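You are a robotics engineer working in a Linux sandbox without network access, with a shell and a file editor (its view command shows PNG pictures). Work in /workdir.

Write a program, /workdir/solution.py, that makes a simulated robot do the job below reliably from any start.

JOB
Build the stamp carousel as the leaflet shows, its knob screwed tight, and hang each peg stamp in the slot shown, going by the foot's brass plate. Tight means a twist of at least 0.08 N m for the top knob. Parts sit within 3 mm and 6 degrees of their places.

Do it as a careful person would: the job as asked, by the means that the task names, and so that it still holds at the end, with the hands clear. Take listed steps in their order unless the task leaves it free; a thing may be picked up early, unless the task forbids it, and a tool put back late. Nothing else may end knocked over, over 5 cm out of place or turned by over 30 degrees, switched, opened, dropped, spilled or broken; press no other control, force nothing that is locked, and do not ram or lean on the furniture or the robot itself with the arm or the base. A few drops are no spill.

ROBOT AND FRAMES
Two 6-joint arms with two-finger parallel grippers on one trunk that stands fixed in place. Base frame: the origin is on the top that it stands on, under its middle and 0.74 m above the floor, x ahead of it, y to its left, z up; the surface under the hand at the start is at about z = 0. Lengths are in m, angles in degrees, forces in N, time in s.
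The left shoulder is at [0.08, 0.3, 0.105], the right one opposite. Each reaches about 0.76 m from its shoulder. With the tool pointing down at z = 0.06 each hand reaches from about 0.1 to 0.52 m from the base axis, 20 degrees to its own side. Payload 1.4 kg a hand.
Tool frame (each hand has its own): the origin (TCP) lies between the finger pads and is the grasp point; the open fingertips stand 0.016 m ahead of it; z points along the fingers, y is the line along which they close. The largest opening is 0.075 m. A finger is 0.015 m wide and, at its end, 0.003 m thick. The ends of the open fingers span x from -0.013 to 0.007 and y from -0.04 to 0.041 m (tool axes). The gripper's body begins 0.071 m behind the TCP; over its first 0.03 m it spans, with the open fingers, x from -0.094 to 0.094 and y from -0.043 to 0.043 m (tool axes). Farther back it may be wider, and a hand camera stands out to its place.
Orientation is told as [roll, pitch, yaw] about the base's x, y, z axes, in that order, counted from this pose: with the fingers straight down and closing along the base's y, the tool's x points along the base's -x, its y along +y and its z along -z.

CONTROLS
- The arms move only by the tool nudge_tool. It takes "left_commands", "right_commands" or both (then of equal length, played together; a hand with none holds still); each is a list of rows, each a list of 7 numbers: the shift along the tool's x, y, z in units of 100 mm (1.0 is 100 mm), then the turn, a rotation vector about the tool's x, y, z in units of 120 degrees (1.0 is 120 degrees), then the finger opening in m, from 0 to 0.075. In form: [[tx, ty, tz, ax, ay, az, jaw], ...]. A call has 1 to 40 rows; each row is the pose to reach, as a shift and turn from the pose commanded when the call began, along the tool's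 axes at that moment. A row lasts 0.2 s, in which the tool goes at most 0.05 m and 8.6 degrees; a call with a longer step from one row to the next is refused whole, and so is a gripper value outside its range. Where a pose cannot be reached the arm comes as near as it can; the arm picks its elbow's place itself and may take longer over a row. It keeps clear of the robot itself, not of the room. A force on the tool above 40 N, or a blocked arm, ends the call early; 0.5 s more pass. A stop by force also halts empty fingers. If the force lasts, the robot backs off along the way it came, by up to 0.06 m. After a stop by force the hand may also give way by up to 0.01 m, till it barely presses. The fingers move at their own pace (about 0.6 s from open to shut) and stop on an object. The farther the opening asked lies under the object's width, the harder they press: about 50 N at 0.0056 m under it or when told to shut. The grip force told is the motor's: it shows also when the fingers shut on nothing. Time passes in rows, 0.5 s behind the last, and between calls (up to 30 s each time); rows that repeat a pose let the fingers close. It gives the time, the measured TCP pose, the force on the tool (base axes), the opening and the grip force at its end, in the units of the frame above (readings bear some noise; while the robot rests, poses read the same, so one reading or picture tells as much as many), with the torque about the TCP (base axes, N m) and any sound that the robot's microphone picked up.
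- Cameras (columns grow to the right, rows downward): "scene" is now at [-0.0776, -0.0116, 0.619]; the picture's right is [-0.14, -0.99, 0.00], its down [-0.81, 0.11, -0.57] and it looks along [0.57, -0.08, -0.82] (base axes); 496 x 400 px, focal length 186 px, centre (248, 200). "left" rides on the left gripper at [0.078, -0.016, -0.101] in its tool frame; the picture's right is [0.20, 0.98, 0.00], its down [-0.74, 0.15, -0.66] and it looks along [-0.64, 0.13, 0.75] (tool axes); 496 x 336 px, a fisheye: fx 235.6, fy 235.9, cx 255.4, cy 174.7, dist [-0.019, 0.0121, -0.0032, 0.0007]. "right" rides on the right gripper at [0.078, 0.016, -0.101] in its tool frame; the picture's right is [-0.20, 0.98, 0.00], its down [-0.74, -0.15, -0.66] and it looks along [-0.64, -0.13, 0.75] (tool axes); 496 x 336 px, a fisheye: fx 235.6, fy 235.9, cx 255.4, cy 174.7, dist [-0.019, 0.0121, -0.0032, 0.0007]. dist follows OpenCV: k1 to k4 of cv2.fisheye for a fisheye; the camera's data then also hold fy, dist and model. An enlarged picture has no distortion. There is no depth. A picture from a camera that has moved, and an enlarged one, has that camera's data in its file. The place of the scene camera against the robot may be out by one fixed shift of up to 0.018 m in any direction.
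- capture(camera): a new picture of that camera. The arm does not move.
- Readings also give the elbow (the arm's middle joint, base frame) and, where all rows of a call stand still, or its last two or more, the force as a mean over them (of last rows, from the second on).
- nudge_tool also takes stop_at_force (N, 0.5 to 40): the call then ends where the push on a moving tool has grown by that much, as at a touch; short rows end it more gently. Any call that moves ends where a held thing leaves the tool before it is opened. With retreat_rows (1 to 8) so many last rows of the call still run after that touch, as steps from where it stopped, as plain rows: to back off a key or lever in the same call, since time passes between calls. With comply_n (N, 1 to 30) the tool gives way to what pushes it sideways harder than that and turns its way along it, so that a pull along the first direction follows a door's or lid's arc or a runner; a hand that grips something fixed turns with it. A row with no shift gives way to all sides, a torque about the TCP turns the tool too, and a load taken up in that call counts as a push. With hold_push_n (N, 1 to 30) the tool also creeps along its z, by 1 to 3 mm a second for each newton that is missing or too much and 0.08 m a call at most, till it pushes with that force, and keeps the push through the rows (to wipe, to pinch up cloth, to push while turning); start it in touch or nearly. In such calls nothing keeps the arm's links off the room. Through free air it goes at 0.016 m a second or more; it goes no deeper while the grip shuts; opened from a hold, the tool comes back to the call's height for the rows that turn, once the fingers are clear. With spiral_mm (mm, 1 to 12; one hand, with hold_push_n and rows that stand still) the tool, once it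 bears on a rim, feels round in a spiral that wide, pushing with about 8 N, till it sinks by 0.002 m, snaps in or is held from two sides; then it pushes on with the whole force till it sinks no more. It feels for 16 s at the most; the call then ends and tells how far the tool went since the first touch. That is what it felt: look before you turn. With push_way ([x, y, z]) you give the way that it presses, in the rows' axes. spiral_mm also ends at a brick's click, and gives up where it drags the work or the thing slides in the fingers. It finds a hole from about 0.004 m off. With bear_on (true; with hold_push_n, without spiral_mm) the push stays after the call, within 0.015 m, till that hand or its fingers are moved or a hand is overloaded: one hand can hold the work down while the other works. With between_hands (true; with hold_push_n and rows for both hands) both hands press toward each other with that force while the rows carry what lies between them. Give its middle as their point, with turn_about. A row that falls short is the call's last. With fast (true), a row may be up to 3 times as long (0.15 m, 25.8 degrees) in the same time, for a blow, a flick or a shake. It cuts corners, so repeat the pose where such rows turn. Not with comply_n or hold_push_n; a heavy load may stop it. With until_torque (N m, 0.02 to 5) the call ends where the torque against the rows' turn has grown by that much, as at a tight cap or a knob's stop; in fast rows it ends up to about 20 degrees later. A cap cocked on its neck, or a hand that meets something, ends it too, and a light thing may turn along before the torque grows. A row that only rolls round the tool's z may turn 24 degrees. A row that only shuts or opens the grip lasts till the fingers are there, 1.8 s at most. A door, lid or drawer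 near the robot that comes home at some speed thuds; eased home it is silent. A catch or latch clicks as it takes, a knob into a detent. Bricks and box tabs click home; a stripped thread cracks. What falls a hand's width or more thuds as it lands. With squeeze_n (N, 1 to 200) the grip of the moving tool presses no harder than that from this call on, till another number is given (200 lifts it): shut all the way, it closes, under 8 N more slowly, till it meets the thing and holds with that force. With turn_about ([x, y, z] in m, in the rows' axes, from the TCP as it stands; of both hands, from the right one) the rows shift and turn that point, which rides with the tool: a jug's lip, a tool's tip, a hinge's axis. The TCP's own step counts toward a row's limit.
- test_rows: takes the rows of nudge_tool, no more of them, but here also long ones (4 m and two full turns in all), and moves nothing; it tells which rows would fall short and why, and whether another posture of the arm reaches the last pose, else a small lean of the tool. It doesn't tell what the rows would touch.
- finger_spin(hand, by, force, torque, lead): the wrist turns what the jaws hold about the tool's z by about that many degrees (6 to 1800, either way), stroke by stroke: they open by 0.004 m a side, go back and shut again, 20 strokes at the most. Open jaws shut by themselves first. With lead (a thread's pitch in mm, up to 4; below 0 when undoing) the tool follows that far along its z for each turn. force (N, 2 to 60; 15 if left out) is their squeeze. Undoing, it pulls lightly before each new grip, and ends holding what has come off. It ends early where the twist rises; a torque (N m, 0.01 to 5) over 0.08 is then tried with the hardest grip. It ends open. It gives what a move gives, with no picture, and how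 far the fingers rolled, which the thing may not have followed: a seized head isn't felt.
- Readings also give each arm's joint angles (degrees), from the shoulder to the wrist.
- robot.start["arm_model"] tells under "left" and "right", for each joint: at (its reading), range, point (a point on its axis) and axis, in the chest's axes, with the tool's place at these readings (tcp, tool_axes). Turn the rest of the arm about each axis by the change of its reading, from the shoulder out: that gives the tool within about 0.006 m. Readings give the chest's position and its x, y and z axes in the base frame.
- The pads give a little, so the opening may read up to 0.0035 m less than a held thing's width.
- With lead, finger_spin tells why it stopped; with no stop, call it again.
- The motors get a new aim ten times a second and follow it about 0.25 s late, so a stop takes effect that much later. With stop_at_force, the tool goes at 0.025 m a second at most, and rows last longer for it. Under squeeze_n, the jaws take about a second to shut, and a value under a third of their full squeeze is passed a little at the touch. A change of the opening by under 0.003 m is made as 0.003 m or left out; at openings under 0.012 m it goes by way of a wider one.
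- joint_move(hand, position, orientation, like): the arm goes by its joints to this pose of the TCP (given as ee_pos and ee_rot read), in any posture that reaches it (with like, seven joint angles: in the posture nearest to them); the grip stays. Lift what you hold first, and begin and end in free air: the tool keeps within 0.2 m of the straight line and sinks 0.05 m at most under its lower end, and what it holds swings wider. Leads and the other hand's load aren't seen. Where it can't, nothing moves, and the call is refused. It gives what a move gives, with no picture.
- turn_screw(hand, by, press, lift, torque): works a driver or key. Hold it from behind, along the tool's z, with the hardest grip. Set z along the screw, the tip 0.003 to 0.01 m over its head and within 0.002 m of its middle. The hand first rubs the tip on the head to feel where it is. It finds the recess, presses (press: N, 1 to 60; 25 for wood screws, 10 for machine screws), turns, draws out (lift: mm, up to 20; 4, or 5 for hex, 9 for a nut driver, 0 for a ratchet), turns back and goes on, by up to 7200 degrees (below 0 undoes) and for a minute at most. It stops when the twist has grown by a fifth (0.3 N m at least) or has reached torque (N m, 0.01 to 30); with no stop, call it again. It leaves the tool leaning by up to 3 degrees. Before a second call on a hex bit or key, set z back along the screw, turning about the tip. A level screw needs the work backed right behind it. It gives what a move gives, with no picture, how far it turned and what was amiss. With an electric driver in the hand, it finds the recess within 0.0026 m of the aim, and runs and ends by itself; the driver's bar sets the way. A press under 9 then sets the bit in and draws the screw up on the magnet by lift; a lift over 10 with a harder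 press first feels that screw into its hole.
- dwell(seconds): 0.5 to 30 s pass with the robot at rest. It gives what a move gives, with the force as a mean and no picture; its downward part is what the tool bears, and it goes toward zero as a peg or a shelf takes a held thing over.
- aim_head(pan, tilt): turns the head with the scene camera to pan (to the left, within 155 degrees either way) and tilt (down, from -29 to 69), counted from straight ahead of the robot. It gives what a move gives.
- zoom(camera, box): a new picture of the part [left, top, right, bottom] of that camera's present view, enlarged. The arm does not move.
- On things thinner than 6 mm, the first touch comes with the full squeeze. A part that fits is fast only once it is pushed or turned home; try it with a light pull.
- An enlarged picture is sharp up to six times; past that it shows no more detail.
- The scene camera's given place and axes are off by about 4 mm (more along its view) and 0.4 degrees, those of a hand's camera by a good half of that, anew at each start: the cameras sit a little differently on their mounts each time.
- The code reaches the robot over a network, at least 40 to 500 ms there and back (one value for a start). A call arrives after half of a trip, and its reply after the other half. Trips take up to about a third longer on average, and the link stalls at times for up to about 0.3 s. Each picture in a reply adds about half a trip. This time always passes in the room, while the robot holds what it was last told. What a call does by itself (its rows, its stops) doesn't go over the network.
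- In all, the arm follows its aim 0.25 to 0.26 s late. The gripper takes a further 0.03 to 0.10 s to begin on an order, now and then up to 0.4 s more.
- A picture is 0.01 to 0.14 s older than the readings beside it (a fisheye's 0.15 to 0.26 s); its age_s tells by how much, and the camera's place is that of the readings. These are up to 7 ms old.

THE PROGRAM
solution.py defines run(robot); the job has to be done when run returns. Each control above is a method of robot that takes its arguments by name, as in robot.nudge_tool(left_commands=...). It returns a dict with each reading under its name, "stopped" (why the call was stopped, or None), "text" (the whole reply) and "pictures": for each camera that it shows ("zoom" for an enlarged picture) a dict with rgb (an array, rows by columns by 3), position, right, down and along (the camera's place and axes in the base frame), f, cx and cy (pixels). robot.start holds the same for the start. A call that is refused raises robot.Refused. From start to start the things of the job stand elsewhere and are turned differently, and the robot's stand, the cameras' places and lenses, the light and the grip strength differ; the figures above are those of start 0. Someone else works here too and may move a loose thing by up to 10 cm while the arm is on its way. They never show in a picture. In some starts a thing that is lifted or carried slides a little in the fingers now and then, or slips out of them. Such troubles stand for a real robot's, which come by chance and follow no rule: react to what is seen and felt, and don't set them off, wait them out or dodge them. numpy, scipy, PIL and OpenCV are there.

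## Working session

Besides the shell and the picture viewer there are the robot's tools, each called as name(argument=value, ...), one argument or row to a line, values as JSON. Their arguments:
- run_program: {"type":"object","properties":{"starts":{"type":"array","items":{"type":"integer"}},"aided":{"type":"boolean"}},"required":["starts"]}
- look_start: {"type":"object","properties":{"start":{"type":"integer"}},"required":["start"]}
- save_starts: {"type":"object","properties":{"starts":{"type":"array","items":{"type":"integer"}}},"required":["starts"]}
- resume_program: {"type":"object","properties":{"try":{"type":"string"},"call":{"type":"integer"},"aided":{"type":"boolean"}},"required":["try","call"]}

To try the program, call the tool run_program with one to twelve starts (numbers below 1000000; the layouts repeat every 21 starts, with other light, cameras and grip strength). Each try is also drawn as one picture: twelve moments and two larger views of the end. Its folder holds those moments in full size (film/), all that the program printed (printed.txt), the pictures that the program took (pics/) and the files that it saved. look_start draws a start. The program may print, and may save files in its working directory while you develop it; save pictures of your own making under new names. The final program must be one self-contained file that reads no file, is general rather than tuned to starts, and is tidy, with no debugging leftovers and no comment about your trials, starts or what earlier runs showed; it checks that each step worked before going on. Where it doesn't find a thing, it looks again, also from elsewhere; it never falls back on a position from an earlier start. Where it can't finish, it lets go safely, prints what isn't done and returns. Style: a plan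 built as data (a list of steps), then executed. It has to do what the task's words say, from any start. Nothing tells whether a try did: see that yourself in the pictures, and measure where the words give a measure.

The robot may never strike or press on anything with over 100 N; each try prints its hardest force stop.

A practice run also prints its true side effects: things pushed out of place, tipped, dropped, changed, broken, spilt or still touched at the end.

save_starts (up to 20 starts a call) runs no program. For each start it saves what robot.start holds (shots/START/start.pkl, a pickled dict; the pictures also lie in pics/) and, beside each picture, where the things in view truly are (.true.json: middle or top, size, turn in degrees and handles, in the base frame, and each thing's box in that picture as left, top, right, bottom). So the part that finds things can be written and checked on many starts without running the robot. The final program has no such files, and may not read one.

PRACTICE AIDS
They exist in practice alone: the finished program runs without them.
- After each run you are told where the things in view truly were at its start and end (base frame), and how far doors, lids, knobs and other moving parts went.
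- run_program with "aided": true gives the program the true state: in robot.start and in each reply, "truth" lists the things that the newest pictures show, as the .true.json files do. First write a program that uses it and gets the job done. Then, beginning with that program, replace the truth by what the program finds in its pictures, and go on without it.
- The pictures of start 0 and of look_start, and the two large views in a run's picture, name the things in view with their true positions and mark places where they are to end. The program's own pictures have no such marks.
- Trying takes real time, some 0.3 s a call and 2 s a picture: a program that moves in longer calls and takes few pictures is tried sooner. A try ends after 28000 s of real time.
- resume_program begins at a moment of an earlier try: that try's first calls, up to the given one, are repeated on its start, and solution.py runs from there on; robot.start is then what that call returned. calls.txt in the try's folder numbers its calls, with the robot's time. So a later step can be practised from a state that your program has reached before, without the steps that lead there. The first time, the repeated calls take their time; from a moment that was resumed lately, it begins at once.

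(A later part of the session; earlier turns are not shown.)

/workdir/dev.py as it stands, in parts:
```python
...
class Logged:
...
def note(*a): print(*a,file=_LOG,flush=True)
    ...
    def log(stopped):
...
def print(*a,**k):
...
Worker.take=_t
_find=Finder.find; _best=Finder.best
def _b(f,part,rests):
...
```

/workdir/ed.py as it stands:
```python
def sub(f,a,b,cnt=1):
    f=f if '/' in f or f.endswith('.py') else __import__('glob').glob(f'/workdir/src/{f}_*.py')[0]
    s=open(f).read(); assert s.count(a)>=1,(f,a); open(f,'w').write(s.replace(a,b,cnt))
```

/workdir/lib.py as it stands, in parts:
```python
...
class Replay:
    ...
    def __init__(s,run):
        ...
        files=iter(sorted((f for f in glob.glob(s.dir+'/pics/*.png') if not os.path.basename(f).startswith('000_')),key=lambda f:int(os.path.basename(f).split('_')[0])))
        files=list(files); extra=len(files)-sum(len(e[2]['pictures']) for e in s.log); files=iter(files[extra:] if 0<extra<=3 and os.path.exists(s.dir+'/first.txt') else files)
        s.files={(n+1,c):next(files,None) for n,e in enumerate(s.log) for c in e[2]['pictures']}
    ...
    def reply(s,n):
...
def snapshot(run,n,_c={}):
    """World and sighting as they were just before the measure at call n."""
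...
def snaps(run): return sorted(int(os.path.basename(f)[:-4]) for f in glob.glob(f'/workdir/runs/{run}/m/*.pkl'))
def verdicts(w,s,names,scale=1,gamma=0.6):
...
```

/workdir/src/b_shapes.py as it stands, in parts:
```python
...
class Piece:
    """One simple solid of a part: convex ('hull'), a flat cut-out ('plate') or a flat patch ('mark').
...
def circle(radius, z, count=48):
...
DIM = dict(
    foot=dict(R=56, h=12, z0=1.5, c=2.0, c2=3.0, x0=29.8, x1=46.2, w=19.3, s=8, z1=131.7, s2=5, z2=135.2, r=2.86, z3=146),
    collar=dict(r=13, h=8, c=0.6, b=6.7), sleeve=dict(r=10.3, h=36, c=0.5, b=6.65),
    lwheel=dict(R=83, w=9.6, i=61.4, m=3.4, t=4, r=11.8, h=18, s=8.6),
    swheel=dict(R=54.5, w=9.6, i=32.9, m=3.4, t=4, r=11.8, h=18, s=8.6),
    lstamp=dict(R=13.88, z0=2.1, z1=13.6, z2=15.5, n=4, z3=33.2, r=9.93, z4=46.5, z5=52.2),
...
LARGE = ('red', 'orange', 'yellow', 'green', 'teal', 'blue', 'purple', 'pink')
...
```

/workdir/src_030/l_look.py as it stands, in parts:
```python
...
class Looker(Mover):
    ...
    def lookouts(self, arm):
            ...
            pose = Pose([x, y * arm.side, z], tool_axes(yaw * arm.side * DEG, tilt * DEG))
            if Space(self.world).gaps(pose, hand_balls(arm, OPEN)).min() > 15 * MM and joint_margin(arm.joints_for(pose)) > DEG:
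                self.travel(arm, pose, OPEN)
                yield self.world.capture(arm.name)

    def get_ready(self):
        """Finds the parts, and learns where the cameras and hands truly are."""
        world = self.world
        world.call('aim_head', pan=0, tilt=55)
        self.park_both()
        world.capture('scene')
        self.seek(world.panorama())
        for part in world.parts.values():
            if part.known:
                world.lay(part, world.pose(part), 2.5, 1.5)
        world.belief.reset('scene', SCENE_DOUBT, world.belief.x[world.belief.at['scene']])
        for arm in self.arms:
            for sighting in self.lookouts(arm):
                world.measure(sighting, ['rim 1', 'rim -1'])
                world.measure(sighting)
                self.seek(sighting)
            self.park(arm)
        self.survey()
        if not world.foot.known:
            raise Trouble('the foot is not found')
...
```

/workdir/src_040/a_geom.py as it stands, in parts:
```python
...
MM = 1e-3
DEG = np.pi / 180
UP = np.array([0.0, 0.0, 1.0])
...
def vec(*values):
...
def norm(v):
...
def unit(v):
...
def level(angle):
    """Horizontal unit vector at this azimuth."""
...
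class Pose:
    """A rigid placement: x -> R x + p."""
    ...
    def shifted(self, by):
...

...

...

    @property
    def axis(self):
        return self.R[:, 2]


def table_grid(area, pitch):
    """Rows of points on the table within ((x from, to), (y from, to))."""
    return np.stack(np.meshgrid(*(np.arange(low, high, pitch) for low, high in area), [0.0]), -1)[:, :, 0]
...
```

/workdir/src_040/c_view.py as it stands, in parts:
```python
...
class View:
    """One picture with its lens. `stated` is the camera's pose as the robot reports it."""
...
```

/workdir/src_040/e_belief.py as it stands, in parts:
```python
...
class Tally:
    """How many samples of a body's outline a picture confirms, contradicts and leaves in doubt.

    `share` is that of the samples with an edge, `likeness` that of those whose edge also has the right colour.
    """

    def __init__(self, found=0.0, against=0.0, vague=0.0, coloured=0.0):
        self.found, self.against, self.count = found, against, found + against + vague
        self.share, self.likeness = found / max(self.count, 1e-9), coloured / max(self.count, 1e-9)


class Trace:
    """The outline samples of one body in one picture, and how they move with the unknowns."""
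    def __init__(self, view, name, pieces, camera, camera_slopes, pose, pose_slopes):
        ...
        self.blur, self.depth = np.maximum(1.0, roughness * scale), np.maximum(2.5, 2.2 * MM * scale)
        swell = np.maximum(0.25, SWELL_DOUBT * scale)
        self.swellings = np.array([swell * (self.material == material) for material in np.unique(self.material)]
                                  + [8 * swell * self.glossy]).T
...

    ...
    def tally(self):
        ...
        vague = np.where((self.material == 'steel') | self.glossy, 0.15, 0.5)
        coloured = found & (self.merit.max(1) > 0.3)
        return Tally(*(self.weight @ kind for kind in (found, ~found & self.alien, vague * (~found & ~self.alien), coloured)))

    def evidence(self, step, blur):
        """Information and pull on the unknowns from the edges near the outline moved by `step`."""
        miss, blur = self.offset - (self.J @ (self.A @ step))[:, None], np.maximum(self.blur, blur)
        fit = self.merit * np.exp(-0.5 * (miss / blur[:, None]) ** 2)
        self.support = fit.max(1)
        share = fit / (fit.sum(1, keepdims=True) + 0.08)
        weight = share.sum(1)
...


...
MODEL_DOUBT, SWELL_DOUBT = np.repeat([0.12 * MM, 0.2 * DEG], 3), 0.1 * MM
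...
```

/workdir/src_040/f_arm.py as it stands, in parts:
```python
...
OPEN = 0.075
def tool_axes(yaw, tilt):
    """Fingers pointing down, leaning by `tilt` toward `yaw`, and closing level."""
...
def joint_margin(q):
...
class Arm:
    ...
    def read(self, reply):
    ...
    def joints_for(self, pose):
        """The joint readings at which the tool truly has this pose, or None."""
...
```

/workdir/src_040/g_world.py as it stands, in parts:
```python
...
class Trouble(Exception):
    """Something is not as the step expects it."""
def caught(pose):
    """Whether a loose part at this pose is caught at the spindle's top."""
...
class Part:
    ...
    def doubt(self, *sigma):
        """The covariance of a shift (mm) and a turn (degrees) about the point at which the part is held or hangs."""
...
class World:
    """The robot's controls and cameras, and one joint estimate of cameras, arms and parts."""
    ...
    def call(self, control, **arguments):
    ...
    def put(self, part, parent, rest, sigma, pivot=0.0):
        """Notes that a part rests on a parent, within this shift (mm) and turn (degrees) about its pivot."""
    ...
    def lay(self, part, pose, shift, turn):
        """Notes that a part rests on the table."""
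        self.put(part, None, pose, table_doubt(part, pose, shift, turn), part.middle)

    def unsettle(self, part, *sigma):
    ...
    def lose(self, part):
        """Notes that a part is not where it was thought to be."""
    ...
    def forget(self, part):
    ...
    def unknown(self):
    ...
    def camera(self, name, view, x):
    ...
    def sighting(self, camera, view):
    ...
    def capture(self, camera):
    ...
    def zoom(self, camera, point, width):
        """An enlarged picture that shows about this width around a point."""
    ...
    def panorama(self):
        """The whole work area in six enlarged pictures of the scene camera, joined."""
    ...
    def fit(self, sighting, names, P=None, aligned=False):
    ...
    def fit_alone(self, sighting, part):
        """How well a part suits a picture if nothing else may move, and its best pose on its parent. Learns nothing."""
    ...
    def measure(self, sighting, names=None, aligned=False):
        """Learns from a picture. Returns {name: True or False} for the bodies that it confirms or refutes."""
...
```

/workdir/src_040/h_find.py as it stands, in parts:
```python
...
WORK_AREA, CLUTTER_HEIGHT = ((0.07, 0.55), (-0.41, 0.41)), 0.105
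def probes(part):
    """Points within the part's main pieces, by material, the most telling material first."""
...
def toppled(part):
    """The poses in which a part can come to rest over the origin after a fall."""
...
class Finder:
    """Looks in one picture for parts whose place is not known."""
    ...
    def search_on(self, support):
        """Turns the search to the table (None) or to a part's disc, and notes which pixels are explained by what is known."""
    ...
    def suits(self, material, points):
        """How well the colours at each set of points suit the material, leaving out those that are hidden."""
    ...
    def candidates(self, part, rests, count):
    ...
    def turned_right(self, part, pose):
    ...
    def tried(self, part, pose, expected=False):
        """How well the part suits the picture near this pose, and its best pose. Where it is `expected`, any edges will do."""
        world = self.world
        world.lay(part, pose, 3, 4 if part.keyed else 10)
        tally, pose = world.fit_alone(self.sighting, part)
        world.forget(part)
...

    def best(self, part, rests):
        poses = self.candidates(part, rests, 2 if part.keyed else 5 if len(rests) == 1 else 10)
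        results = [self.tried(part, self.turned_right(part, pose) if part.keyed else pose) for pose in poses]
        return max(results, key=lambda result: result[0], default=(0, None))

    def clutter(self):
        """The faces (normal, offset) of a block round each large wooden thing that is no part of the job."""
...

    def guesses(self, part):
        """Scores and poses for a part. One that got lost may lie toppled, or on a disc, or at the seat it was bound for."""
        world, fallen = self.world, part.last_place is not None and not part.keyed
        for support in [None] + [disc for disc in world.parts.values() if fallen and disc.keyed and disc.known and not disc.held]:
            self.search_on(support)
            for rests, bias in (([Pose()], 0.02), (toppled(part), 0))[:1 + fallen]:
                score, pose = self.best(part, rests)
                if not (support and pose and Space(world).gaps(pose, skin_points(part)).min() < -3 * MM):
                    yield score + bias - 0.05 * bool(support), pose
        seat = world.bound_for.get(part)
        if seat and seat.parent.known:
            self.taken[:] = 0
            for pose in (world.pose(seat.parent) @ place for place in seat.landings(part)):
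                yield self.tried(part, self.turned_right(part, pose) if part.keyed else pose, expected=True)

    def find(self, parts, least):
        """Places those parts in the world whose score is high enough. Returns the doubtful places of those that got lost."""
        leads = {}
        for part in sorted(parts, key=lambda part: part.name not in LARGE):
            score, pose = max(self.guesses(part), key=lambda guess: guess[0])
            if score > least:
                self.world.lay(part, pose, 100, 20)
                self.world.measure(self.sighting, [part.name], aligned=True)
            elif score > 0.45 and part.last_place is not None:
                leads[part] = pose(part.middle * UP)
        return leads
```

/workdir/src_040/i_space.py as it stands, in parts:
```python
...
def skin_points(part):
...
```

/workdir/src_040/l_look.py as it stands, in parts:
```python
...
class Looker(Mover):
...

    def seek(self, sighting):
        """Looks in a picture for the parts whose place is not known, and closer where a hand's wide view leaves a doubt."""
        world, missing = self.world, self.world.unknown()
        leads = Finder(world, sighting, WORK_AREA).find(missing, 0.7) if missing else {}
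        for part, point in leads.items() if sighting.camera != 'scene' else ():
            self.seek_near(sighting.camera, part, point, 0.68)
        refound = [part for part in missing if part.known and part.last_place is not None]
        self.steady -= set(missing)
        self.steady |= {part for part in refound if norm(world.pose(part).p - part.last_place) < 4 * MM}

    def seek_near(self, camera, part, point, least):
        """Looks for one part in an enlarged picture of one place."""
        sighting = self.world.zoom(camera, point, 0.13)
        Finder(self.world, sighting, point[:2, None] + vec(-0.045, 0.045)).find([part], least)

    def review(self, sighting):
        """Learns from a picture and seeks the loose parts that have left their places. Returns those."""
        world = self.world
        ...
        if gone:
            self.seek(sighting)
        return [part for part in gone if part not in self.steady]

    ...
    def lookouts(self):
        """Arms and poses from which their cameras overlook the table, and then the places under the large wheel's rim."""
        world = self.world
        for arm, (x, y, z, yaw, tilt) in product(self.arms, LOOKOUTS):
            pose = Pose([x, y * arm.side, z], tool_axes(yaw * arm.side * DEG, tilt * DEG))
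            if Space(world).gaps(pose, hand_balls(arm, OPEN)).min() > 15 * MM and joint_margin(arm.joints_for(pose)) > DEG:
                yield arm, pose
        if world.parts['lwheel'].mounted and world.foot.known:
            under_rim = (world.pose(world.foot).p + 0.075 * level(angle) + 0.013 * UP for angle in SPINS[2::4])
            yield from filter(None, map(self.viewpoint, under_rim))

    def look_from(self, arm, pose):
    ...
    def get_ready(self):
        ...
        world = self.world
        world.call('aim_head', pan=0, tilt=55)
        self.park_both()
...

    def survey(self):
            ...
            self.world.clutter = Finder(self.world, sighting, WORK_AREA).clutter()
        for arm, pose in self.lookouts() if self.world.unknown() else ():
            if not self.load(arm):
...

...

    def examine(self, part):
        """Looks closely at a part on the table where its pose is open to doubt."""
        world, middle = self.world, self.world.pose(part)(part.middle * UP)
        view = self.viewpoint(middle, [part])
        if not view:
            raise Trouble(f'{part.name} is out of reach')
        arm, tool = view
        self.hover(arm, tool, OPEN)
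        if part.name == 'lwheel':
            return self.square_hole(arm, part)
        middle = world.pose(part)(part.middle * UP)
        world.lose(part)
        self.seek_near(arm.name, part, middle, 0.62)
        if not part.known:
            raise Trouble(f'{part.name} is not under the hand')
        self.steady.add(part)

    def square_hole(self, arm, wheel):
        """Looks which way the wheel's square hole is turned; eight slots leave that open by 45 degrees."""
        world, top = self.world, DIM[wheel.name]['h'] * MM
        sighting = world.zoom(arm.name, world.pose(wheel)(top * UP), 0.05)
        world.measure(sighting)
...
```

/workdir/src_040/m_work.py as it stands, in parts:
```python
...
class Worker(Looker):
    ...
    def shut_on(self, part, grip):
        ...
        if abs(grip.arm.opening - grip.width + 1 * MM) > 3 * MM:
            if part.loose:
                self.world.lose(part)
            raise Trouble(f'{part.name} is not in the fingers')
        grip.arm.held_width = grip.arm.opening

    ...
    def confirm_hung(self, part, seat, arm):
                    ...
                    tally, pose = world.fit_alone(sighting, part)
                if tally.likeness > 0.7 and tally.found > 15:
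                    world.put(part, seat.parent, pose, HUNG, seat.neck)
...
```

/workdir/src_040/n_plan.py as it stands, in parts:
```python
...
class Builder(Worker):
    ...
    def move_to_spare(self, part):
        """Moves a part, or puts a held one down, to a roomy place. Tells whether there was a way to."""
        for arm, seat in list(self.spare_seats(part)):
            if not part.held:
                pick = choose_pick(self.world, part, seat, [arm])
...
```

View /workdir/o.png

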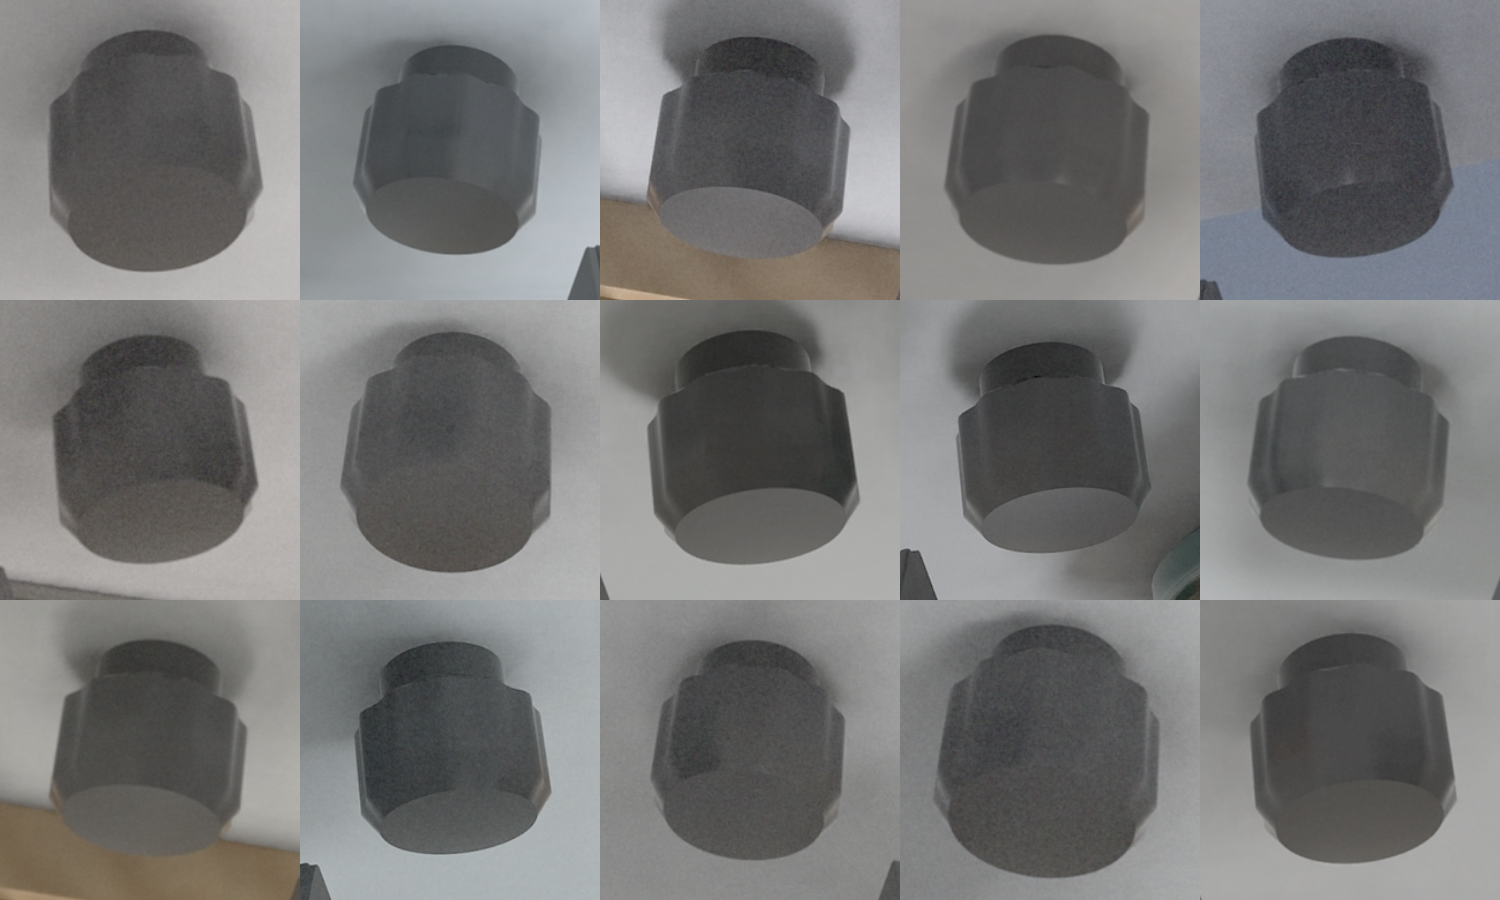

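```bash
cd /workdir && cat > p42.py <<'E'
from ed import sub
sub('b',"circle(d['t'], d['h'])), Piece('mark', 'facet', circle(d['b'], 0), facing=-1),","circle(11, 23.3)),")
E
python3 p42.py && cat > t92.py <<'E'
from lib import *
import random
S=pickle.load(open('knobset.pkl','rb')); random.seed(1); random.shuffle(S); S=[s for s in S if not s[2] and s[3]>70]
res=[]
_t=Trace.tally
def tl(s):
    t=_t(s); miss=np.where(s.merit>0.1,np.abs(s.offset),9).min(1)/ (s.view_scale) 
    t.soft=s.weight@np.exp(-0.5*(miss/0.4)**2)/s.weight.sum(); t.sup=s.weight@np.minimum(s.support/0.5,1)/s.weight.sum(); return t
Trace.tally=tl
_i=Trace.__init__
def ini(s,view,*a): _i(s,view,*a); s.view_scale=s.depth/2.2
Trace.__init__=ini
for run,n,fish,size in S[:int(sys.argv[1])]:
    w,s,names=snapshot(run,n); knob=w.parts['knob']; v=w.measure(s); t=w.tallies.get('knob')
    if not t or t.count<20 or t.share<0.5: continue
    p=w.pose(knob)
    if p.axis[2]<0.9: continue
    w.lose(knob); F=Finder(w,s,p.p[:2,None]+vec(-0.04,0.04))
    def all_(rests):
        o=[]
        for pose in F.candidates(knob,rests,3 if len(rests)==1 else 10):
            w.lay(knob,pose,3,10); t,_=w.fit_alone(s,knob); w.forget(knob)
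            if t.count>15: o.append((t.likeness,t.share,(t.likeness+t.share)/2,t.soft,t.sup))
        return np.max(o or [np.zeros(5)],0)
    res.append((all_([Pose()]),all_(toppled(knob))))
A=np.array(res); pickle.dump(A,open(sys.argv[2],'wb')); print(len(A))
for k,nm in enumerate('likeness share mean soft sup'.split()):
    print(nm,'right',np.percentile(A[:,0,k],[0,5,25,50]),'wrong',np.percentile(A[:,1,k],[50,75,95,100]),'margin',np.percentile(A[:,0,k]-A[:,1,k],[0,5,10,25,50]),'lost',np.sum(A[:,0,k]<A[:,1,k]))
E
(SRC=src_040 python3 t92.py 110 k0.pkl > a.txt &) ; python3 t92.py 110 k1.pkl; sleep 5; cat a.txt
```

```text
89
likeness right [0.27 0.72 0.79 0.83] wrong [0.72 0.8  0.93 0.98] margin [-0.54 -0.06  0.    0.07  0.12] lost 8
share right [0.27 0.91 0.95 0.96] wrong [0.81 0.86 0.95 0.98] margin [-0.63 -0.03  0.02  0.09  0.15] lost 7
mean right [0.27 0.83 0.87 0.9 ] wrong [0.76 0.83 0.93 0.98] margin [-0.59 -0.04  0.02  0.08  0.14] lost 8
soft right [0.27 0.73 0.85 0.88] wrong [0.61 0.65 0.72 0.75] margin [-0.44  0.1   0.16  0.2   0.26] lost 2
sup right [0.26 0.73 0.8  0.84] wrong [0.59 0.69 0.83 0.91] margin [-0.46 -0.01  0.06  0.17  0.22] lost 6
79
likeness right [0.29 0.65 0.75 0.84] wrong [0.75 0.81 0.91 0.98] margin [-0.55 -0.03 -0.01  0.04  0.08] lost 10
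share right [0.38 0.94 0.97 0.98] wrong [0.82 0.86 0.93 0.99] margin [-0.52  0.04  0.07  0.11  0.16] lost 1
mean right [0.3  0.8  0.87 0.91] wrong [0.78 0.83 0.91 0.98] margin [-0.57  0.03  0.05  0.09  0.12] lost 3
soft right [0.58 0.76 0.83 0.85] wrong [0.6  0.67 0.73 0.75] margin [-0.12  0.11  0.15  0.19  0.24] lost 2
sup right [0.32 0.71 0.81 0.85] wrong [0.61 0.67 0.83 0.91] margin [-0.44  0.07  0.12  0.2   0.23] lost 1
```

```bash
cd /workdir && rm -r src && cp -r src_040 src && cat > p41.py <<'E'
from ed import sub
sub('e','''    `share` is that of the samples with an edge, `likeness` that of those whose edge also has the right colour.
    """

    def __init__(self, found=0.0, against=0.0, vague=0.0, coloured=0.0):
        self.found, self.against, self.count = found, against, found + against + vague
        self.share, self.likeness = found / max(self.count, 1e-9), coloured / max(self.count, 1e-9)
''','''    `share` is that of the samples with an edge; `likeness` also asks for the right colour, `closeness` for a close fit.
    """

    def __init__(self, found=0.0, against=0.0, vague=0.0, coloured=0.0, close=0.0):
        self.found, self.against, self.count = found, against, found + against + vague
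        self.share, self.likeness, self.closeness = vec(found, coloured, close) / max(self.count, 1e-9)
''')
sub('e','''        swell = np.maximum(0.25, SWELL_DOUBT * scale)
''','''        self.leeway, swell = np.maximum(0.7, 0.4 * MM * scale), np.maximum(0.25, SWELL_DOUBT * scale)
''')
sub('e','''        return Tally(*(self.weight @ kind for kind in (found, ~found & self.alien, vague * (~found & ~self.alien), coloured)))
''','''        close = found * np.exp(-0.5 * (self.nearest / self.leeway) ** 2)
        kinds = found, ~found & self.alien, vague * (~found & ~self.alien), coloured, close
        return Tally(*(self.weight @ kind for kind in kinds))
''')
sub('e','''        self.support = fit.max(1)
''','''        self.support, self.nearest = fit.max(1), np.where(self.merit > 0.1, np.abs(miss), np.inf).min(1)
''')
E
python3 p41.py && cat > t94.py <<'E'
# right and wrong attitude scores for all kinds, by view type
from lib import *
import random
random.seed(int(sys.argv[1])); runs=[os.path.basename(d) for d in glob.glob('runs/03[067]_*')+glob.glob('runs/040_*')]
res=[]; t0=time.time(); cnt={}
while time.time()-t0<420:
    run=random.choice(runs); n=random.choice(snaps(run))
    try: w,s,names=snapshot(run,n)
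    except Exception: continue
    if s.camera=='scene' and s.view.width>600: continue
    v=w.measure(s); T=dict(w.tallies); typ='scene' if s.camera=='scene' else 'zoom' if s.view.dist is None else 'full'
    ok=[p for p in w.parts.values() if p.loose and not p.keyed and p.name in T and T[p.name].count>14 and T[p.name].share>0.6 and cnt.get((p.kind,typ),0)<25]
    if not ok: continue
    part=min(ok,key=lambda p:cnt.get((p.kind,typ),0)); p=w.pose(part)
    if p.axis[2]<0.9: continue
    cnt[part.kind,typ]=cnt.get((part.kind,typ),0)+1
    w.lose(part); F=Finder(w,s,p.p[:2,None]+vec(-0.04,0.04))
    def all_(rests):
        o=[]
        for pose in F.candidates(part,rests,3 if len(rests)==1 else 8):
            w.lay(part,pose,3,10); t,q=w.fit_alone(s,part); w.forget(part)
            colour=min(F.suits(m,q(pts)) for m,pts in probes(part)); plenty=max(12,7*MM*s.view.f[0]/norm(q.p-F.camera.p))
            o.append(vec(t.likeness,t.closeness,(t.likeness+t.closeness)/2,(t.likeness+2*t.closeness)/3)*min(1,t.count/plenty)*min(1,colour/0.35))
        return np.max(o or [np.zeros(4)],0)
    res.append((part.kind,typ,all_([Pose()]),all_(toppled(part)),run,n,part.name))
pickle.dump(res,open(f'sc{sys.argv[1]}.pkl','wb'))
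E
cat > t95.py <<'E'
import pickle,numpy as np
np.set_printoptions(precision=2,suppress=True,linewidth=200)
R=pickle.load(open('sc1.pkl','rb'))+pickle.load(open('sc2.pkl','rb'))
for key in sorted({r[:2] for r in R}):
    A=np.array([r[2:4] for r in R if r[:2]==key]); print(key,len(A))
    for k,nm in enumerate(['like','close','mean','1:2']):
        if k in(0,2,3): print('   ',nm,'right',np.percentile(A[:,0,k],[10,25,50]),'wrong',np.percentile(A[:,1,k],[50,90,100]),'lost',np.sum((A[:,0,k]+0.02<A[:,1,k])&(A[:,1,k]>0.62)))
E
python3 t94.py 1 & python3 t94.py 2; wait; python3 t95.py
```

```text
('collar', 'full') 50
    like right [0.99 1.   1.  ] wrong [0.64 0.84 0.85] lost 0
    mean right [0.84 0.86 0.9 ] wrong [0.49 0.66 0.75] lost 0
    1:2 right [0.79 0.82 0.86] wrong [0.45 0.6  0.73] lost 0
('collar', 'zoom') 50
    like right [0.93 0.96 0.99] wrong [0.58 0.74 0.84] lost 0
    mean right [0.88 0.92 0.94] wrong [0.47 0.64 0.7 ] lost 0
    1:2 right [0.85 0.9  0.92] wrong [0.45 0.62 0.69] lost 0
('knob', 'full') 49
    like right [0.82 1.   1.  ] wrong [0.98 1.   1.  ] lost 4
    mean right [0.85 0.91 0.94] wrong [0.8  0.85 0.86] lost 0
    1:2 right [0.85 0.88 0.91] wrong [0.75 0.82 0.85] lost 0
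('knob', 'scene') 4
    like right [0.81 0.81 0.87] wrong [0.85 0.97 1.  ] lost 0
    mean right [0.83 0.83 0.86] wrong [0.73 0.81 0.83] lost 0
    1:2 right [0.84 0.84 0.84] wrong [0.7  0.75 0.77] lost 0
('knob', 'zoom') 50
    like right [0.65 0.81 0.9 ] wrong [0.83 0.91 1.  ] lost 6
    mean right [0.73 0.8  0.86] wrong [0.73 0.81 0.88] lost 2
    1:2 right [0.72 0.78 0.85] wrong [0.7  0.78 0.85] lost 3
('lstamp', 'full') 50
    like right [0.97 1.   1.  ] wrong [0.45 0.57 0.62] lost 1
    mean right [0.87 0.9  0.93] wrong [0.41 0.55 0.58] lost 0
    1:2 right [0.84 0.87 0.91] wrong [0.41 0.56 0.59] lost 0
('lstamp', 'zoom') 50
    like right [0.   0.93 0.96] wrong [0.22 0.33 0.48] lost 0
    mean right [0.   0.85 0.92] wrong [0.23 0.34 0.47] lost 0
    1:2 right [0.   0.82 0.92] wrong [0.23 0.34 0.46] lost 0
('sleeve', 'full') 50
    like right [0.95 0.96 0.98] wrong [0.86 0.96 0.97] lost 0
    mean right [0.85 0.87 0.9 ] wrong [0.71 0.81 0.84] lost 0
    1:2 right [0.81 0.85 0.87] wrong [0.67 0.76 0.8 ] lost 0
('sleeve', 'scene') 2
    like right [1. 1. 1.] wrong [0.86 0.86 0.86] lost 0
    mean right [0.92 0.92 0.93] wrong [0.79 0.79 0.79] lost 0
    1:2 right [0.89 0.89 0.9 ] wrong [0.77 0.78 0.78] lost 0
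('sleeve', 'zoom') 50
    like right [0.6  0.86 0.94] wrong [0.6 0.8 1. ] lost 3
    mean right [0.61 0.84 0.9 ] wrong [0.57 0.75 0.98] lost 3
    1:2 right [0.63 0.81 0.89] wrong [0.56 0.74 0.98] lost 3
('sstamp', 'full') 50
    like right [0.82 0.95 1.  ] wrong [0.56 0.72 0.88] lost 1
    mean right [0.79 0.9  0.93] wrong [0.55 0.63 0.75] lost 0
    1:2 right [0.8  0.87 0.91] wrong [0.53 0.62 0.7 ] lost 0
('sstamp', 'scene') 20
    like right [0.98 0.99 1.  ] wrong [0.4  0.43 0.45] lost 0
    mean right [0.94 0.95 0.96] wrong [0.34 0.41 0.42] lost 0
    1:2 right [0.92 0.94 0.94] wrong [0.31 0.42 0.43] lost 0
('sstamp', 'zoom') 50
    like right [0.   0.61 0.98] wrong [0.34 0.45 0.54] lost 0
    mean right [0.   0.76 0.91] wrong [0.34 0.42 0.49] lost 0
    1:2 right [0.01 0.8  0.88] wrong [0.33 0.42 0.47] lost 0
```

```bash
cd /workdir && cat > p42.py <<'E'
from ed import sub
sub('e','''    `share` is that of the samples with an edge; `likeness` also asks for the right colour, `closeness` for a close fit.
''','''    `share` is that of the samples with an edge. `likeness` gives half for the edge's colour and half for its closeness.
''')
sub('e','''coloured=0.0, close=0.0):''','''alike=0.0):''')
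sub('e','''        self.share, self.likeness, self.closeness = vec(found, coloured, close) / max(self.count, 1e-9)
''','''        self.share, self.likeness = found / max(self.count, 1e-9), alike / max(self.count, 1e-9)
''')
sub('e','''        coloured = found & (self.merit.max(1) > 0.3)
        close = found * np.exp(-0.5 * (self.nearest / self.leeway) ** 2)
        kinds = found, ~found & self.alien, vague * (~found & ~self.alien), coloured, close
        return Tally(*(self.weight @ kind for kind in kinds))
''','''        alike = found * ((self.merit.max(1) > 0.3) + np.exp(-0.5 * (self.nearest / self.leeway) ** 2)) / 2
        return Tally(*(self.weight @ kind for kind in (found, ~found & self.alien, vague * (~found & ~self.alien), alike)))
''')
sub('e','np.maximum(0.7, 0.4 * MM * scale)','np.maximum(0.9, 0.4 * MM * scale)')
E
python3 p42.py && cat > t96.py <<'E'
from lib import *
class Stop(Exception): pass
out={}
runs=sorted(os.path.basename(d) for d in glob.glob('runs/03[067]_*')+glob.glob('runs/040_*'))[int(sys.argv[1])::2]
for run in runs:
    R=Replay(run); k=Builder(World(R)); w=k.world
    w.call('aim_head'); 
    while R.log[R.n][0]!='capture': w.call(R.log[R.n][0])
    w.capture('scene'); F=Finder(w,w.panorama(),WORK_AREA); F.find(w.unknown(),0.66)
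    print(run,' '.join(f'{n}:{s:.2f}' for n,s in F.scores.items() if s<0.83),flush=True)
E
python3 t96.py 0 > a.txt & python3 t96.py 1; wait; cat a.txt
```

```text
030_start25 
030_start27 
030_start29 
030_start35 
030_start37 
030_start42 
036_start44 
036_start46 
036_start48 red:0.82
036_start50 red:0.81 knob:0.77
036_start52 
036_start54 
037_start56 
037_start58 
037_start60 
037_start63 
037_start65 
037_start67 
040_start77 
040_start79 
040_start82 
040_start84 
030_start24 
030_start26 
030_start28 
030_start31 
030_start36 
030_start39 
036_start43 red:0.81
036_start45 
036_start47 
036_start49 
036_start51 
036_start53 
037_start55 
037_start57 
037_start59 
037_start61 
037_start64 
037_start66 
040_start73 
040_start78 
040_start81 
040_start83 
```

```bash
cd /workdir && grep -n "caught\|table_doubt\|\.steady\|viewpoint\|seek_near\|perched" src/*.py | cut -c1-170; cat > t97.py <<'E'
from lib import *
w,s,names=snapshot('040_start77',281); w.measure(s)
part=w.parts['yellow']; p=w.pose(part); w.lose(part)
R=Replay('040_start77'); z=w.sighting('left',View(R.reply(282)['pictures']['zoom']))
ims=[]
for sig in ((3,3,0,0,0,10),(3,3,1.5,6,6,10),(4,4,3,8,8,10)):
    w.put(part,None,p,sig,part.middle); t,q=w.fit_alone(z,part); print(round(t.share,2),round(t.likeness,2),q(part.middle*UP)*1e3,q.axis,p(part.middle*UP)*1e3,p.axis)
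    w.put(part,None,q,np.zeros(6)); ims.append(verdicts(w,z,['yellow','collar1'])[150:450,100:400])
cv2.imwrite('o.png',cv2.resize(np.hstack(ims),None,fx=1.5,fy=1.5))
E
python3 t97.py
```

```text
src/g_world.py:10:def caught(pose):
src/g_world.py:11:    """Whether a loose part at this pose is caught at the spindle's top."""
src/g_world.py:15:def table_doubt(part, pose, shift, turn):
src/g_world.py:16:    return [shift, shift, *(vec(1.5, 6, 6) * caught(pose)), turn if part.keyed or abs(pose.axis[2]) < 0.5 else 0]
src/g_world.py:37:    def perched(self):
src/g_world.py:53:            return self.doubt(*table_doubt(self, self.rest, 2, 2))
src/g_world.py:138:        self.put(part, None, pose, table_doubt(part, pose, shift, turn), part.middle)
src/j_grips.py:94:                         for length in (0.008, 0.016, 0.028) for angle in (0, 40, -40) if not caught(pose)]
src/j_grips.py:153:        """Where a part that falls onto the spindle can come to rest: on its seat, or caught at the top."""
src/l_look.py:13:        self.steady = set()
src/l_look.py:20:            self.seek_near(sighting.camera, part, point, 0.68)
src/l_look.py:22:        self.steady -= set(missing)
src/l_look.py:23:        self.steady |= {part for part in refound if norm(world.pose(part).p - part.last_place) < 4 * MM}
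src/l_look.py:25:    def seek_near(self, camera, part, point, least):
src/l_look.py:36:        gone = [part for part in world.parts.values() if part.loose and seen.get(part.name) is False and part not in self.steady]
src/l_look.py:41:        return [part for part in gone if part not in self.steady]
src/l_look.py:69:            yield from filter(None, map(self.viewpoint, under_rim))
src/l_look.py:114:    def viewpoint(self, point, without=()):
src/l_look.py:127:        view = self.viewpoint(middle, [part])
src/l_look.py:136:        self.seek_near(arm.name, part, middle, 0.62)
src/l_look.py:139:        self.steady.add(part)
src/m_work.py:306:        """Starts the knob on its thread. One that may have caught is let go in any case: it would lift the carousel."""
src/n_plan.py:93:            covered = self.world.parts['lwheel'].mounted and not part.perched and self.from_foot(part) < 0.125
src/n_plan.py:103:            if part is not but and (part.held or part.perched):
src/n_plan.py:140:        if part.name == 'lwheel' or part.last_place is not None and not part.keyed and part not in self.steady:
src/n_plan.py:192:        if part.perched and part is job.part:
src/n_plan.py:226:        self.steady = set()
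0.54 0.45 [498.16 266.94  12.34] [ 0.97  0.22 -0.12] [495.86 266.21  12.34] [ 0.97  0.22 -0.12]
0.96 0.89 [496.57 266.86  17.78] [0.97 0.23 0.12] [495.86 266.21  12.34] [ 0.97  0.22 -0.12]
0.94 0.87 [496.55 266.9   17.91] [0.96 0.24 0.12] [495.86 266.21  12.34] [ 0.97  0.22 -0.12]
```

View /workdir/o.png

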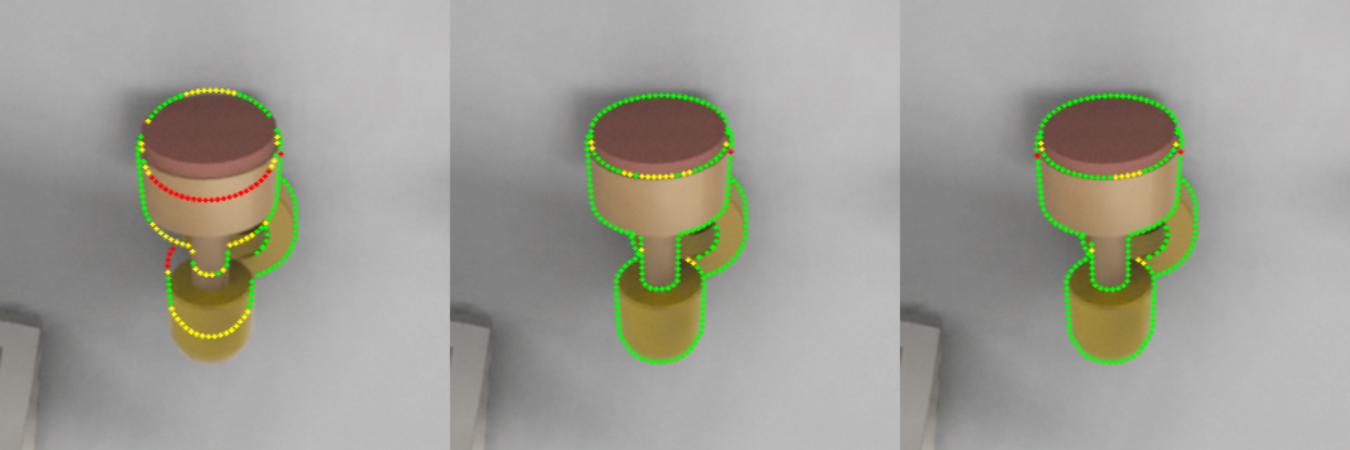

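```bash
cd /workdir && cat > p43.py <<'E'
from ed import sub
sub('g','''def table_doubt(part, pose, shift, turn):
    return [shift, shift, *(vec(1.5, 6, 6) * caught(pose)), turn if part.keyed or abs(pose.axis[2]) < 0.5 else 0]
''','''def table_doubt(part, pose, shift, turn, propped=False):
    leaning = vec(1.5, 6, 6) * (propped or caught(pose))
    return [shift, shift, *leaning, turn if part.keyed or abs(pose.axis[2]) < 0.5 else 0]
''')
sub('g','''    @property
    def perched(self):''','''    @property
    def strayed(self):
        """It is a small part that got lost at some time, and so it may have toppled."""
        return self.last_place is not None and not self.keyed

    @property
    def perched(self):''')
sub('g','''        """Notes that a part rests on the table."""
        self.put(part, None, pose, table_doubt(part, pose, shift, turn), part.middle)
''','''        """Notes that a part rests on the table. One that has strayed into a neighbour may be propped on it."""
        propped = part.strayed and Space(self, [part]).gaps(pose.shifted(3 * MM * UP), skin_points(part)).min() < 0
        self.put(part, None, pose, table_doubt(part, pose, shift, turn, propped), part.middle)
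''')
sub('h','''    def best(self, part, rests):
        poses = self.candidates(part, rests, 2 if part.keyed else 5 if len(rests) == 1 else 10)
        results = [self.tried(part, self.turned_right(part, pose) if part.keyed else pose) for pose in poses]
        return max(results, key=lambda result: result[0], default=(0, None))

''','')
sub('h','''        world = self.world
        world.lay(part, pose, 3, 4 if part.keyed else 10)
''','''        world = self.world
        world.lay(part, self.turned_right(part, pose) if part.keyed else pose, 3, 4 if part.keyed else 10)
''')
s=open('src/h_find.py').read(); s=s[:s.index('    def guesses(self')]+'''    def guesses(self, part):
        """Scores and poses for a part. One that got lost may lie toppled, or on a disc, or at the seat it was bound for."""
        world = self.world
        discs = [disc for disc in world.parts.values() if part.strayed and disc.keyed and disc.known and not disc.held]
        for support in [None] + discs:
            self.search_on(support)
            for rests, count, bias in (([Pose()], 2 if part.keyed else 5, 0.02), (toppled(part), 10, 0))[:1 + part.strayed]:
                for score, pose in (self.tried(part, pose) for pose in self.candidates(part, rests, count)):
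                    if not (support and Space(world).gaps(pose, skin_points(part)).min() < -3 * MM):
                        yield score + bias - 0.05 * bool(support), pose
        seat = world.bound_for.get(part)
        if seat and seat.parent.known:
            self.taken[:] = 0
            for place in seat.landings(part):
                yield self.tried(part, world.pose(seat.parent) @ place, expected=True)

    def ranking(self, part, earlier=()):
        """The guesses worth a second look, the best first. Given those of an `earlier` picture, it adds to their scores."""
        self.taken[:] = 0
        again = [(score + more, pose) for score, pose in earlier for more, pose in [self.tried(part, pose)]]
        return sorted((guess for guess in again or self.guesses(part) if guess[0] > 0.4), key=lambda guess: -guess[0])

    def find(self, parts, least):
        """Places those parts in the world whose score is high enough. Returns doubtful places of those that got lost."""
        leads = []
        for part in sorted(parts, key=lambda part: part.name not in LARGE):
            guesses, places = self.ranking(part), []
            if guesses and guesses[0][0] > least:
                self.world.lay(part, guesses[0][1], 100, 20)
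                self.world.measure(self.sighting, [part.name], aligned=True)
            elif part.last_place is not None:
                for place in (pose(part.middle * UP) for _, pose in guesses):
                    places += [place] * all(norm(place - other) > 0.03 for other in places)
                leads += [(part, place) for place in places[:3]]
        return leads
'''; open('src/h_find.py','w').write(s)

s=open('src/l_look.py').read()
a,b=s.index('    def seek(self'),s.index('    def review(')
s=s[:a]+'''    def seek(self, sighting):
        """Looks in a picture for the missing parts, and closer where a hand's wide view leaves a doubt. Returns such places."""
        world, missing = self.world, self.world.unknown()
        leads = Finder(world, sighting, WORK_AREA).find(missing, 0.66) if missing else []
        for part, place in leads:
            if sighting.camera != 'scene' and not part.known:
                self.finder_at(sighting.camera, place).find([part], 0.64)
        refound = [part for part in missing if part.known and part.last_place is not None]
        self.steady -= set(missing)
        self.steady |= {part for part in refound if norm(world.pose(part).p - part.last_place) < 4 * MM}
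        return [place for _, place in leads]

    def finder_at(self, camera, place):
        """A finder for an enlarged picture of one place."""
        return Finder(self.world, self.world.zoom(camera, place, 0.13), place[:2, None] + vec(-0.045, 0.045))

'''+s[b:]
open('src/l_look.py','w').write(s)
sub('l','''        """Arms and poses from which their cameras overlook the table, and then the places under the large wheel's rim."""
        world = self.world
        for arm''','''        """Arms and poses from which their cameras overlook the table."""
        for arm''')
sub('l','''            if Space(world).gaps(pose, hand_balls(arm, OPEN)).min() > 15 * MM and joint_margin(arm.joints_for(pose)) > DEG:
                yield arm, pose
        if world.parts['lwheel'].mounted and world.foot.known:
            under_rim = (world.pose(world.foot).p + 0.075 * level(angle) + 0.013 * UP for angle in SPINS[2::4])
            yield from filter(None, map(self.viewpoint, under_rim))
''','''            if Space(self.world).gaps(pose, hand_balls(arm, OPEN)).min() > 15 * MM and joint_margin(arm.joints_for(pose)) > DEG:
                yield arm, pose

    def viewpoints(self, point, without=()):
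        """Arms and poses from which their cameras have close sights of a point, from different sides, the freest first."""
        space, options, views = Space(self.world, without), [], []
        for arm, yaw, back, tilt in product(self.arms, SPINS[::2], (0, 0.04, 0.08), (22, 44)):
            tool = Pose(point + 0.075 * UP - back * level(yaw), tool_axes(yaw, tilt * DEG))
            cost = unease(arm, [(space, tool, hand_balls(arm, OPEN))]) + 6 * space.screening(tool(arm.mount.p), point)
            options.append((cost + back / 0.02 + tilt / 10, arm, tool, unit(tool(arm.mount.p) - point)))
        for cost, arm, tool, sight in sorted(options, key=lambda option: option[0]):
            if cost < np.inf and all(sight @ other < 0.7 for *_, other in views):
                views.append((arm, tool, sight))
        return [view[:2] for view in views]

    def search_round(self, leads):
        """Arms and poses for a search: close to the doubtful places, over the table, and all round the foot."""
        world = self.world
        yield from (view for place in leads for view in self.viewpoints(place)[:1])
        yield from self.lookouts()
        for angle in SPINS[2::4] if world.foot.known else ():
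            yield from self.viewpoints(world.pose(world.foot).p + 0.075 * level(angle) + 0.013 * UP)[:1]
''')
sub('l','''        self.seek(sighting)
        if not any(part.keyed''','''        leads = self.seek(sighting)
        if not any(part.keyed''')
sub('l','self.lookouts() if self.world.unknown()','self.search_round(leads) if self.world.unknown()')
s=open('src/l_look.py').read()
a,b=s.index('    def viewpoint(self'),s.index('        sighting = world.zoom(arm.name, world.pose(wheel)(top')
s=s[:a]+'''    def examine(self, part):
        """Looks closely at a part that may have toppled, and again from another side: one outline can suit several poses."""
        world, middle, guesses = self.world, self.world.pose(part)(part.middle * UP), []
        for arm, tool in self.viewpoints(middle, [part])[:2] if part.strayed and part not in self.steady else ():
            self.steady.add(part)
            self.hover(arm, tool, OPEN)
            world.lose(part)
            guesses = self.finder_at(arm.name, middle).ranking(part, guesses)
            if not guesses or guesses[0][0] < 0.58:
                raise Trouble(f'{part.name} is not under the hand')
            world.lay(part, guesses[0][1], 3, 5)

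    def square_hole(self, wheel):
        """Looks which way the wheel's square hole is turned; eight slots leave that open by 45 degrees."""
        world, top = self.world, DIM[wheel.name]['h'] * MM
        views = self.viewpoints(world.pose(wheel)(wheel.middle * UP), [wheel])
        if not views:
            raise Trouble(f'{wheel.name} is out of reach')
        arm, tool = views[0]
        self.hover(arm, tool, OPEN)
'''+s[b:]
open('src/l_look.py','w').write(s)
sub('n','''        if part.name == 'lwheel' or part.last_place is not None and not part.keyed and part not in self.steady:
            self.examine(part)
''','''        if part.name == 'lwheel':
            self.square_hole(part)
        self.examine(part)
''')
sub('n','''        for arm, seat in list(self.spare_seats(part)):
''','''        if part.loose:
            self.examine(part)
        for arm, seat in list(self.spare_seats(part)):
''')
E
python3 p43.py && sed -i 's/^_find=Finder.find; _best=Finder.best/_find=Finder.find/; /^def _b(f,part,rests):/,+1d' dev.py && cat >> dev.py <<'E'
_rank=Finder.ranking
def _rk(f,part,earlier=()):
    r=_rank(f,part,earlier)
    if part.strayed and r: note('  rank',part.name,' '.join(f'{s:.2f}@{p(part.middle*UP)*1e3}{p.axis}' for s,p in r[:3]))
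    return r
Finder.ranking=_rk
E
grep -n "likeness > \|\.likeness" src/*.py; grep -n "likeness > 0.7" src/m_work.py; sed -i 's/tally.likeness > 0.7 and/tally.likeness > 0.66 and/' src/m_work.py; python3 t96.py 0 | head -5; cat exp16.py; sed -n 60,135p src/j_grips.py
```

```text
src/e_belief.py:62:        self.share, self.likeness = found / max(self.count, 1e-9), alike / max(self.count, 1e-9)
src/h_find.py:114:        return (tally.share if expected else tally.likeness) * min(1, tally.count / plenty) * min(1, colour / 0.35), pose
src/m_work.py:266:                if tally.likeness > 0.7 and tally.found > 15:
266:                if tally.likeness > 0.7 and tally.found > 15:
030_start24 
030_start26 
030_start28 
030_start31 
030_start36 
_lower=Worker.lower_on_spindle; DROPS=[vec(-6,0.5,-1)*MM,vec(6,2,-1)*MM,vec(0,0,0)]
def _drop(k,part,turn,*a):
    if not DROPS or part.kind!='collar': return _lower(k,part,turn,*a)
    w,arm=k.world,part.parent; k.check_hold(part,w.pose(w.foot)(0.15*UP),sure=False)
    k.settle(arm,k.goal(part,w.foot,Pose(0.149*UP+DROPS.pop(0)),turn),vec(.6,.6,1)*MM)
    k.set_jaw(arm,0.04)
    raise Trouble('no slip seen')
Worker.lower_on_spindle=_drop
def run(robot):
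    robot=Logged(robot)
    try:
        k=restore(robot,'030_start24',434)
        _p=k.play
        def play(arm,aims,**kw):
            part=k.load(arm); r=_p(arm,aims,**kw)
            if part and arm.jaw==0.04:
                k.world.lose(part); arm.way_back=[arm.pose.shifted(HOVER*UP)]; raise Trouble('let go on purpose')
            return r
        k.play=play
        k.persist('survey',k.survey); k.complete(PLAN[7]); k.persist('clearing the hands',k.wind_up)
    except Exception: note(tb()); _print('CRASH')
    finally: robot.save()
    margin, strain, reach, gaps, palm = np.pi, 0.0, 0.0, {}, PALM_BALLS[arm.side]
    for _, pose, _ in checks:
        q = arm.joints_for(pose)
        margin = min(margin, joint_margin(q))
        if margin < 2.5 * DEG or spare_reach(q) < 12 * MM or (pose(palm[:, :3])[:, 2] - palm[:, 3]).min() < 10 * MM:
            return np.inf
        stretch = max(0, 0.06 - spare_reach(q))
        strain = max(strain, ((q[4] - np.pi / 2) / (50 * DEG)) ** 2 + (q[5] / (100 * DEG)) ** 2 + (stretch / 0.015) ** 2)
    for space, pose, balls in checks:
        gaps[space] = np.minimum(gaps.get(space, 1.0), space.room(arm, pose, balls)[1:])
        if gaps[space].min() < 0.8 * MM:
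            return np.inf
        reach = max(reach, space.outreach(pose, balls))
    crowding = sum(np.sum((np.maximum(0, 12 - gap / MM) / 3.5) ** 2) for gap in gaps.values())
    repeats = sum(5 * np.exp(-(norm(twist[3:]) / (25 * DEG)) ** 2 - (norm(twist[:2]) / 0.05) ** 2)
                  for twist in map(pose.twist_to, arm.mishaps))
    return crowding + repeats + (max(0, 12 - margin / DEG) / 4) ** 2 + (max(0, reach / MM - 15) / 10) ** 2 + 0.5 * strain


class Pick:
    """A way to take a part: the grip, its spin about the part, and a sideways shift before the lift.

    `cost` is that of the whole move, `crowding` that of the taking alone.
    """

    def __init__(self, cost, crowding, grip, spin, way_out):
        self.cost, self.crowding, self.grip, self.spin, self.way_out = cost, crowding, grip, spin, way_out


def way_out(world, part, space):
    """A sideways shift after which the part can be lifted straight up."""
    pose, skin = world.pose(part), skin_points(part)
    away = unit((pose.p - world.pose(world.foot).p) * [1, 1, 0])
    shifts = [0 * UP] + [length * rot_z(angle * DEG) @ away
                         for length in (0.008, 0.016, 0.028) for angle in (0, 40, -40) if not caught(pose)]
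    room = [min(space.gaps(pose.shifted(shift + up * UP), skin)[1:].min() for up in (0.003, 0.02, HOVER, 0.06))
            for shift in shifts]
    return shifts[int(np.argmax(np.minimum(room, 0.005)))]


def choose_pick(world, part, seat, arms):
    """The easiest way to take the part from the table so that it can go to its seat, or None."""
    space, pose, best = Space(world, [part]), world.pose(part), Pick(1e3, 0, None, 0, 0 * UP)
    out, spins = way_out(world, part, space), spins_on_table(pose)
    for arm in arms:
        for grip in grips_on_table(arm, part, pose, seat.tilts):
            spread, shut = hand_balls(arm, grip.wide), hand_balls(arm, grip.width)
            tools = [grip.tool(pose, spin) for spin in spins]
            way = [(up * UP, spread) for up in (0, 0.012, 0.025, grip.hover)]
            way += [(out + up * UP, shut) for up in (0.003, HOVER) if out.any()]
            picks = np.array([unease(arm, [(space, tool.shifted(shift), balls) for shift, balls in way]) for tool in tools])
            price = seat.price(grip) if picks.min() < best.cost else np.inf
            if picks.min() + price < best.cost:
                screening = vec(*(space.screening(tool(arm.mount.p) + 0.016 * UP, pose(grip.pivot * UP)) for tool in tools))
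                costs = (picks + 2 * screening)[:, None] + [seat.cost(grip, spin) for spin in seat.spins] + price
                if part.keyed:
                    costs[np.abs(wrap(spins[:, None] - seat.spins, np.pi / 2)) > DEG] = np.inf
                if costs.min() < best.cost:
                    k = costs.min(1).argmin()
                    best = Pick(costs.min(), picks[k], grip, spins[k], out)
    return best if best.grip else None


def choose_turn(seat, grips):
    """The easiest of these grips and its turn at the seat, or None."""
    options = [(seat.price(grip) + seat.cost(grip, turn), grip, turn)
               for grip in grips for turn in seat.spins[::9 if grip.part.keyed else 1]]
    cost, grip, turn = min(options, key=lambda option: option[0])
    return (grip, turn) if cost < np.inf else None


class Seat:
    """A place for a part: `home` on its `parent`. It tells what a grip costs there, at each of its `spins`."""
    spins, best_tilt = SPINS, 22

    def blockers(self):Traceback (most recent call last):
  File "/workdir/t96.py", line 10, in <module>
    print(run,' '.join(f'{n}:{s:.2f}' for n,s in F.scores.items() if s<0.83),flush=True)
    ~~~~~^^^^^^^^^^^^^^^^^^^^^^^^^^^^^^^^^^^^^^^^^^^^^^^^^^^^^^^^^^^^^^^^^^^^^^^^^^^^^^^
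  File "dev.py", line 63, in print
    _print(*a,**k)
    ~~~~~~^^^^^^^^
BrokenPipeError: [Errno 32] Broken pipe
Exception ignored on flushing sys.stdout:
BrokenPipeError: [Errno 32] Broken pipe
```

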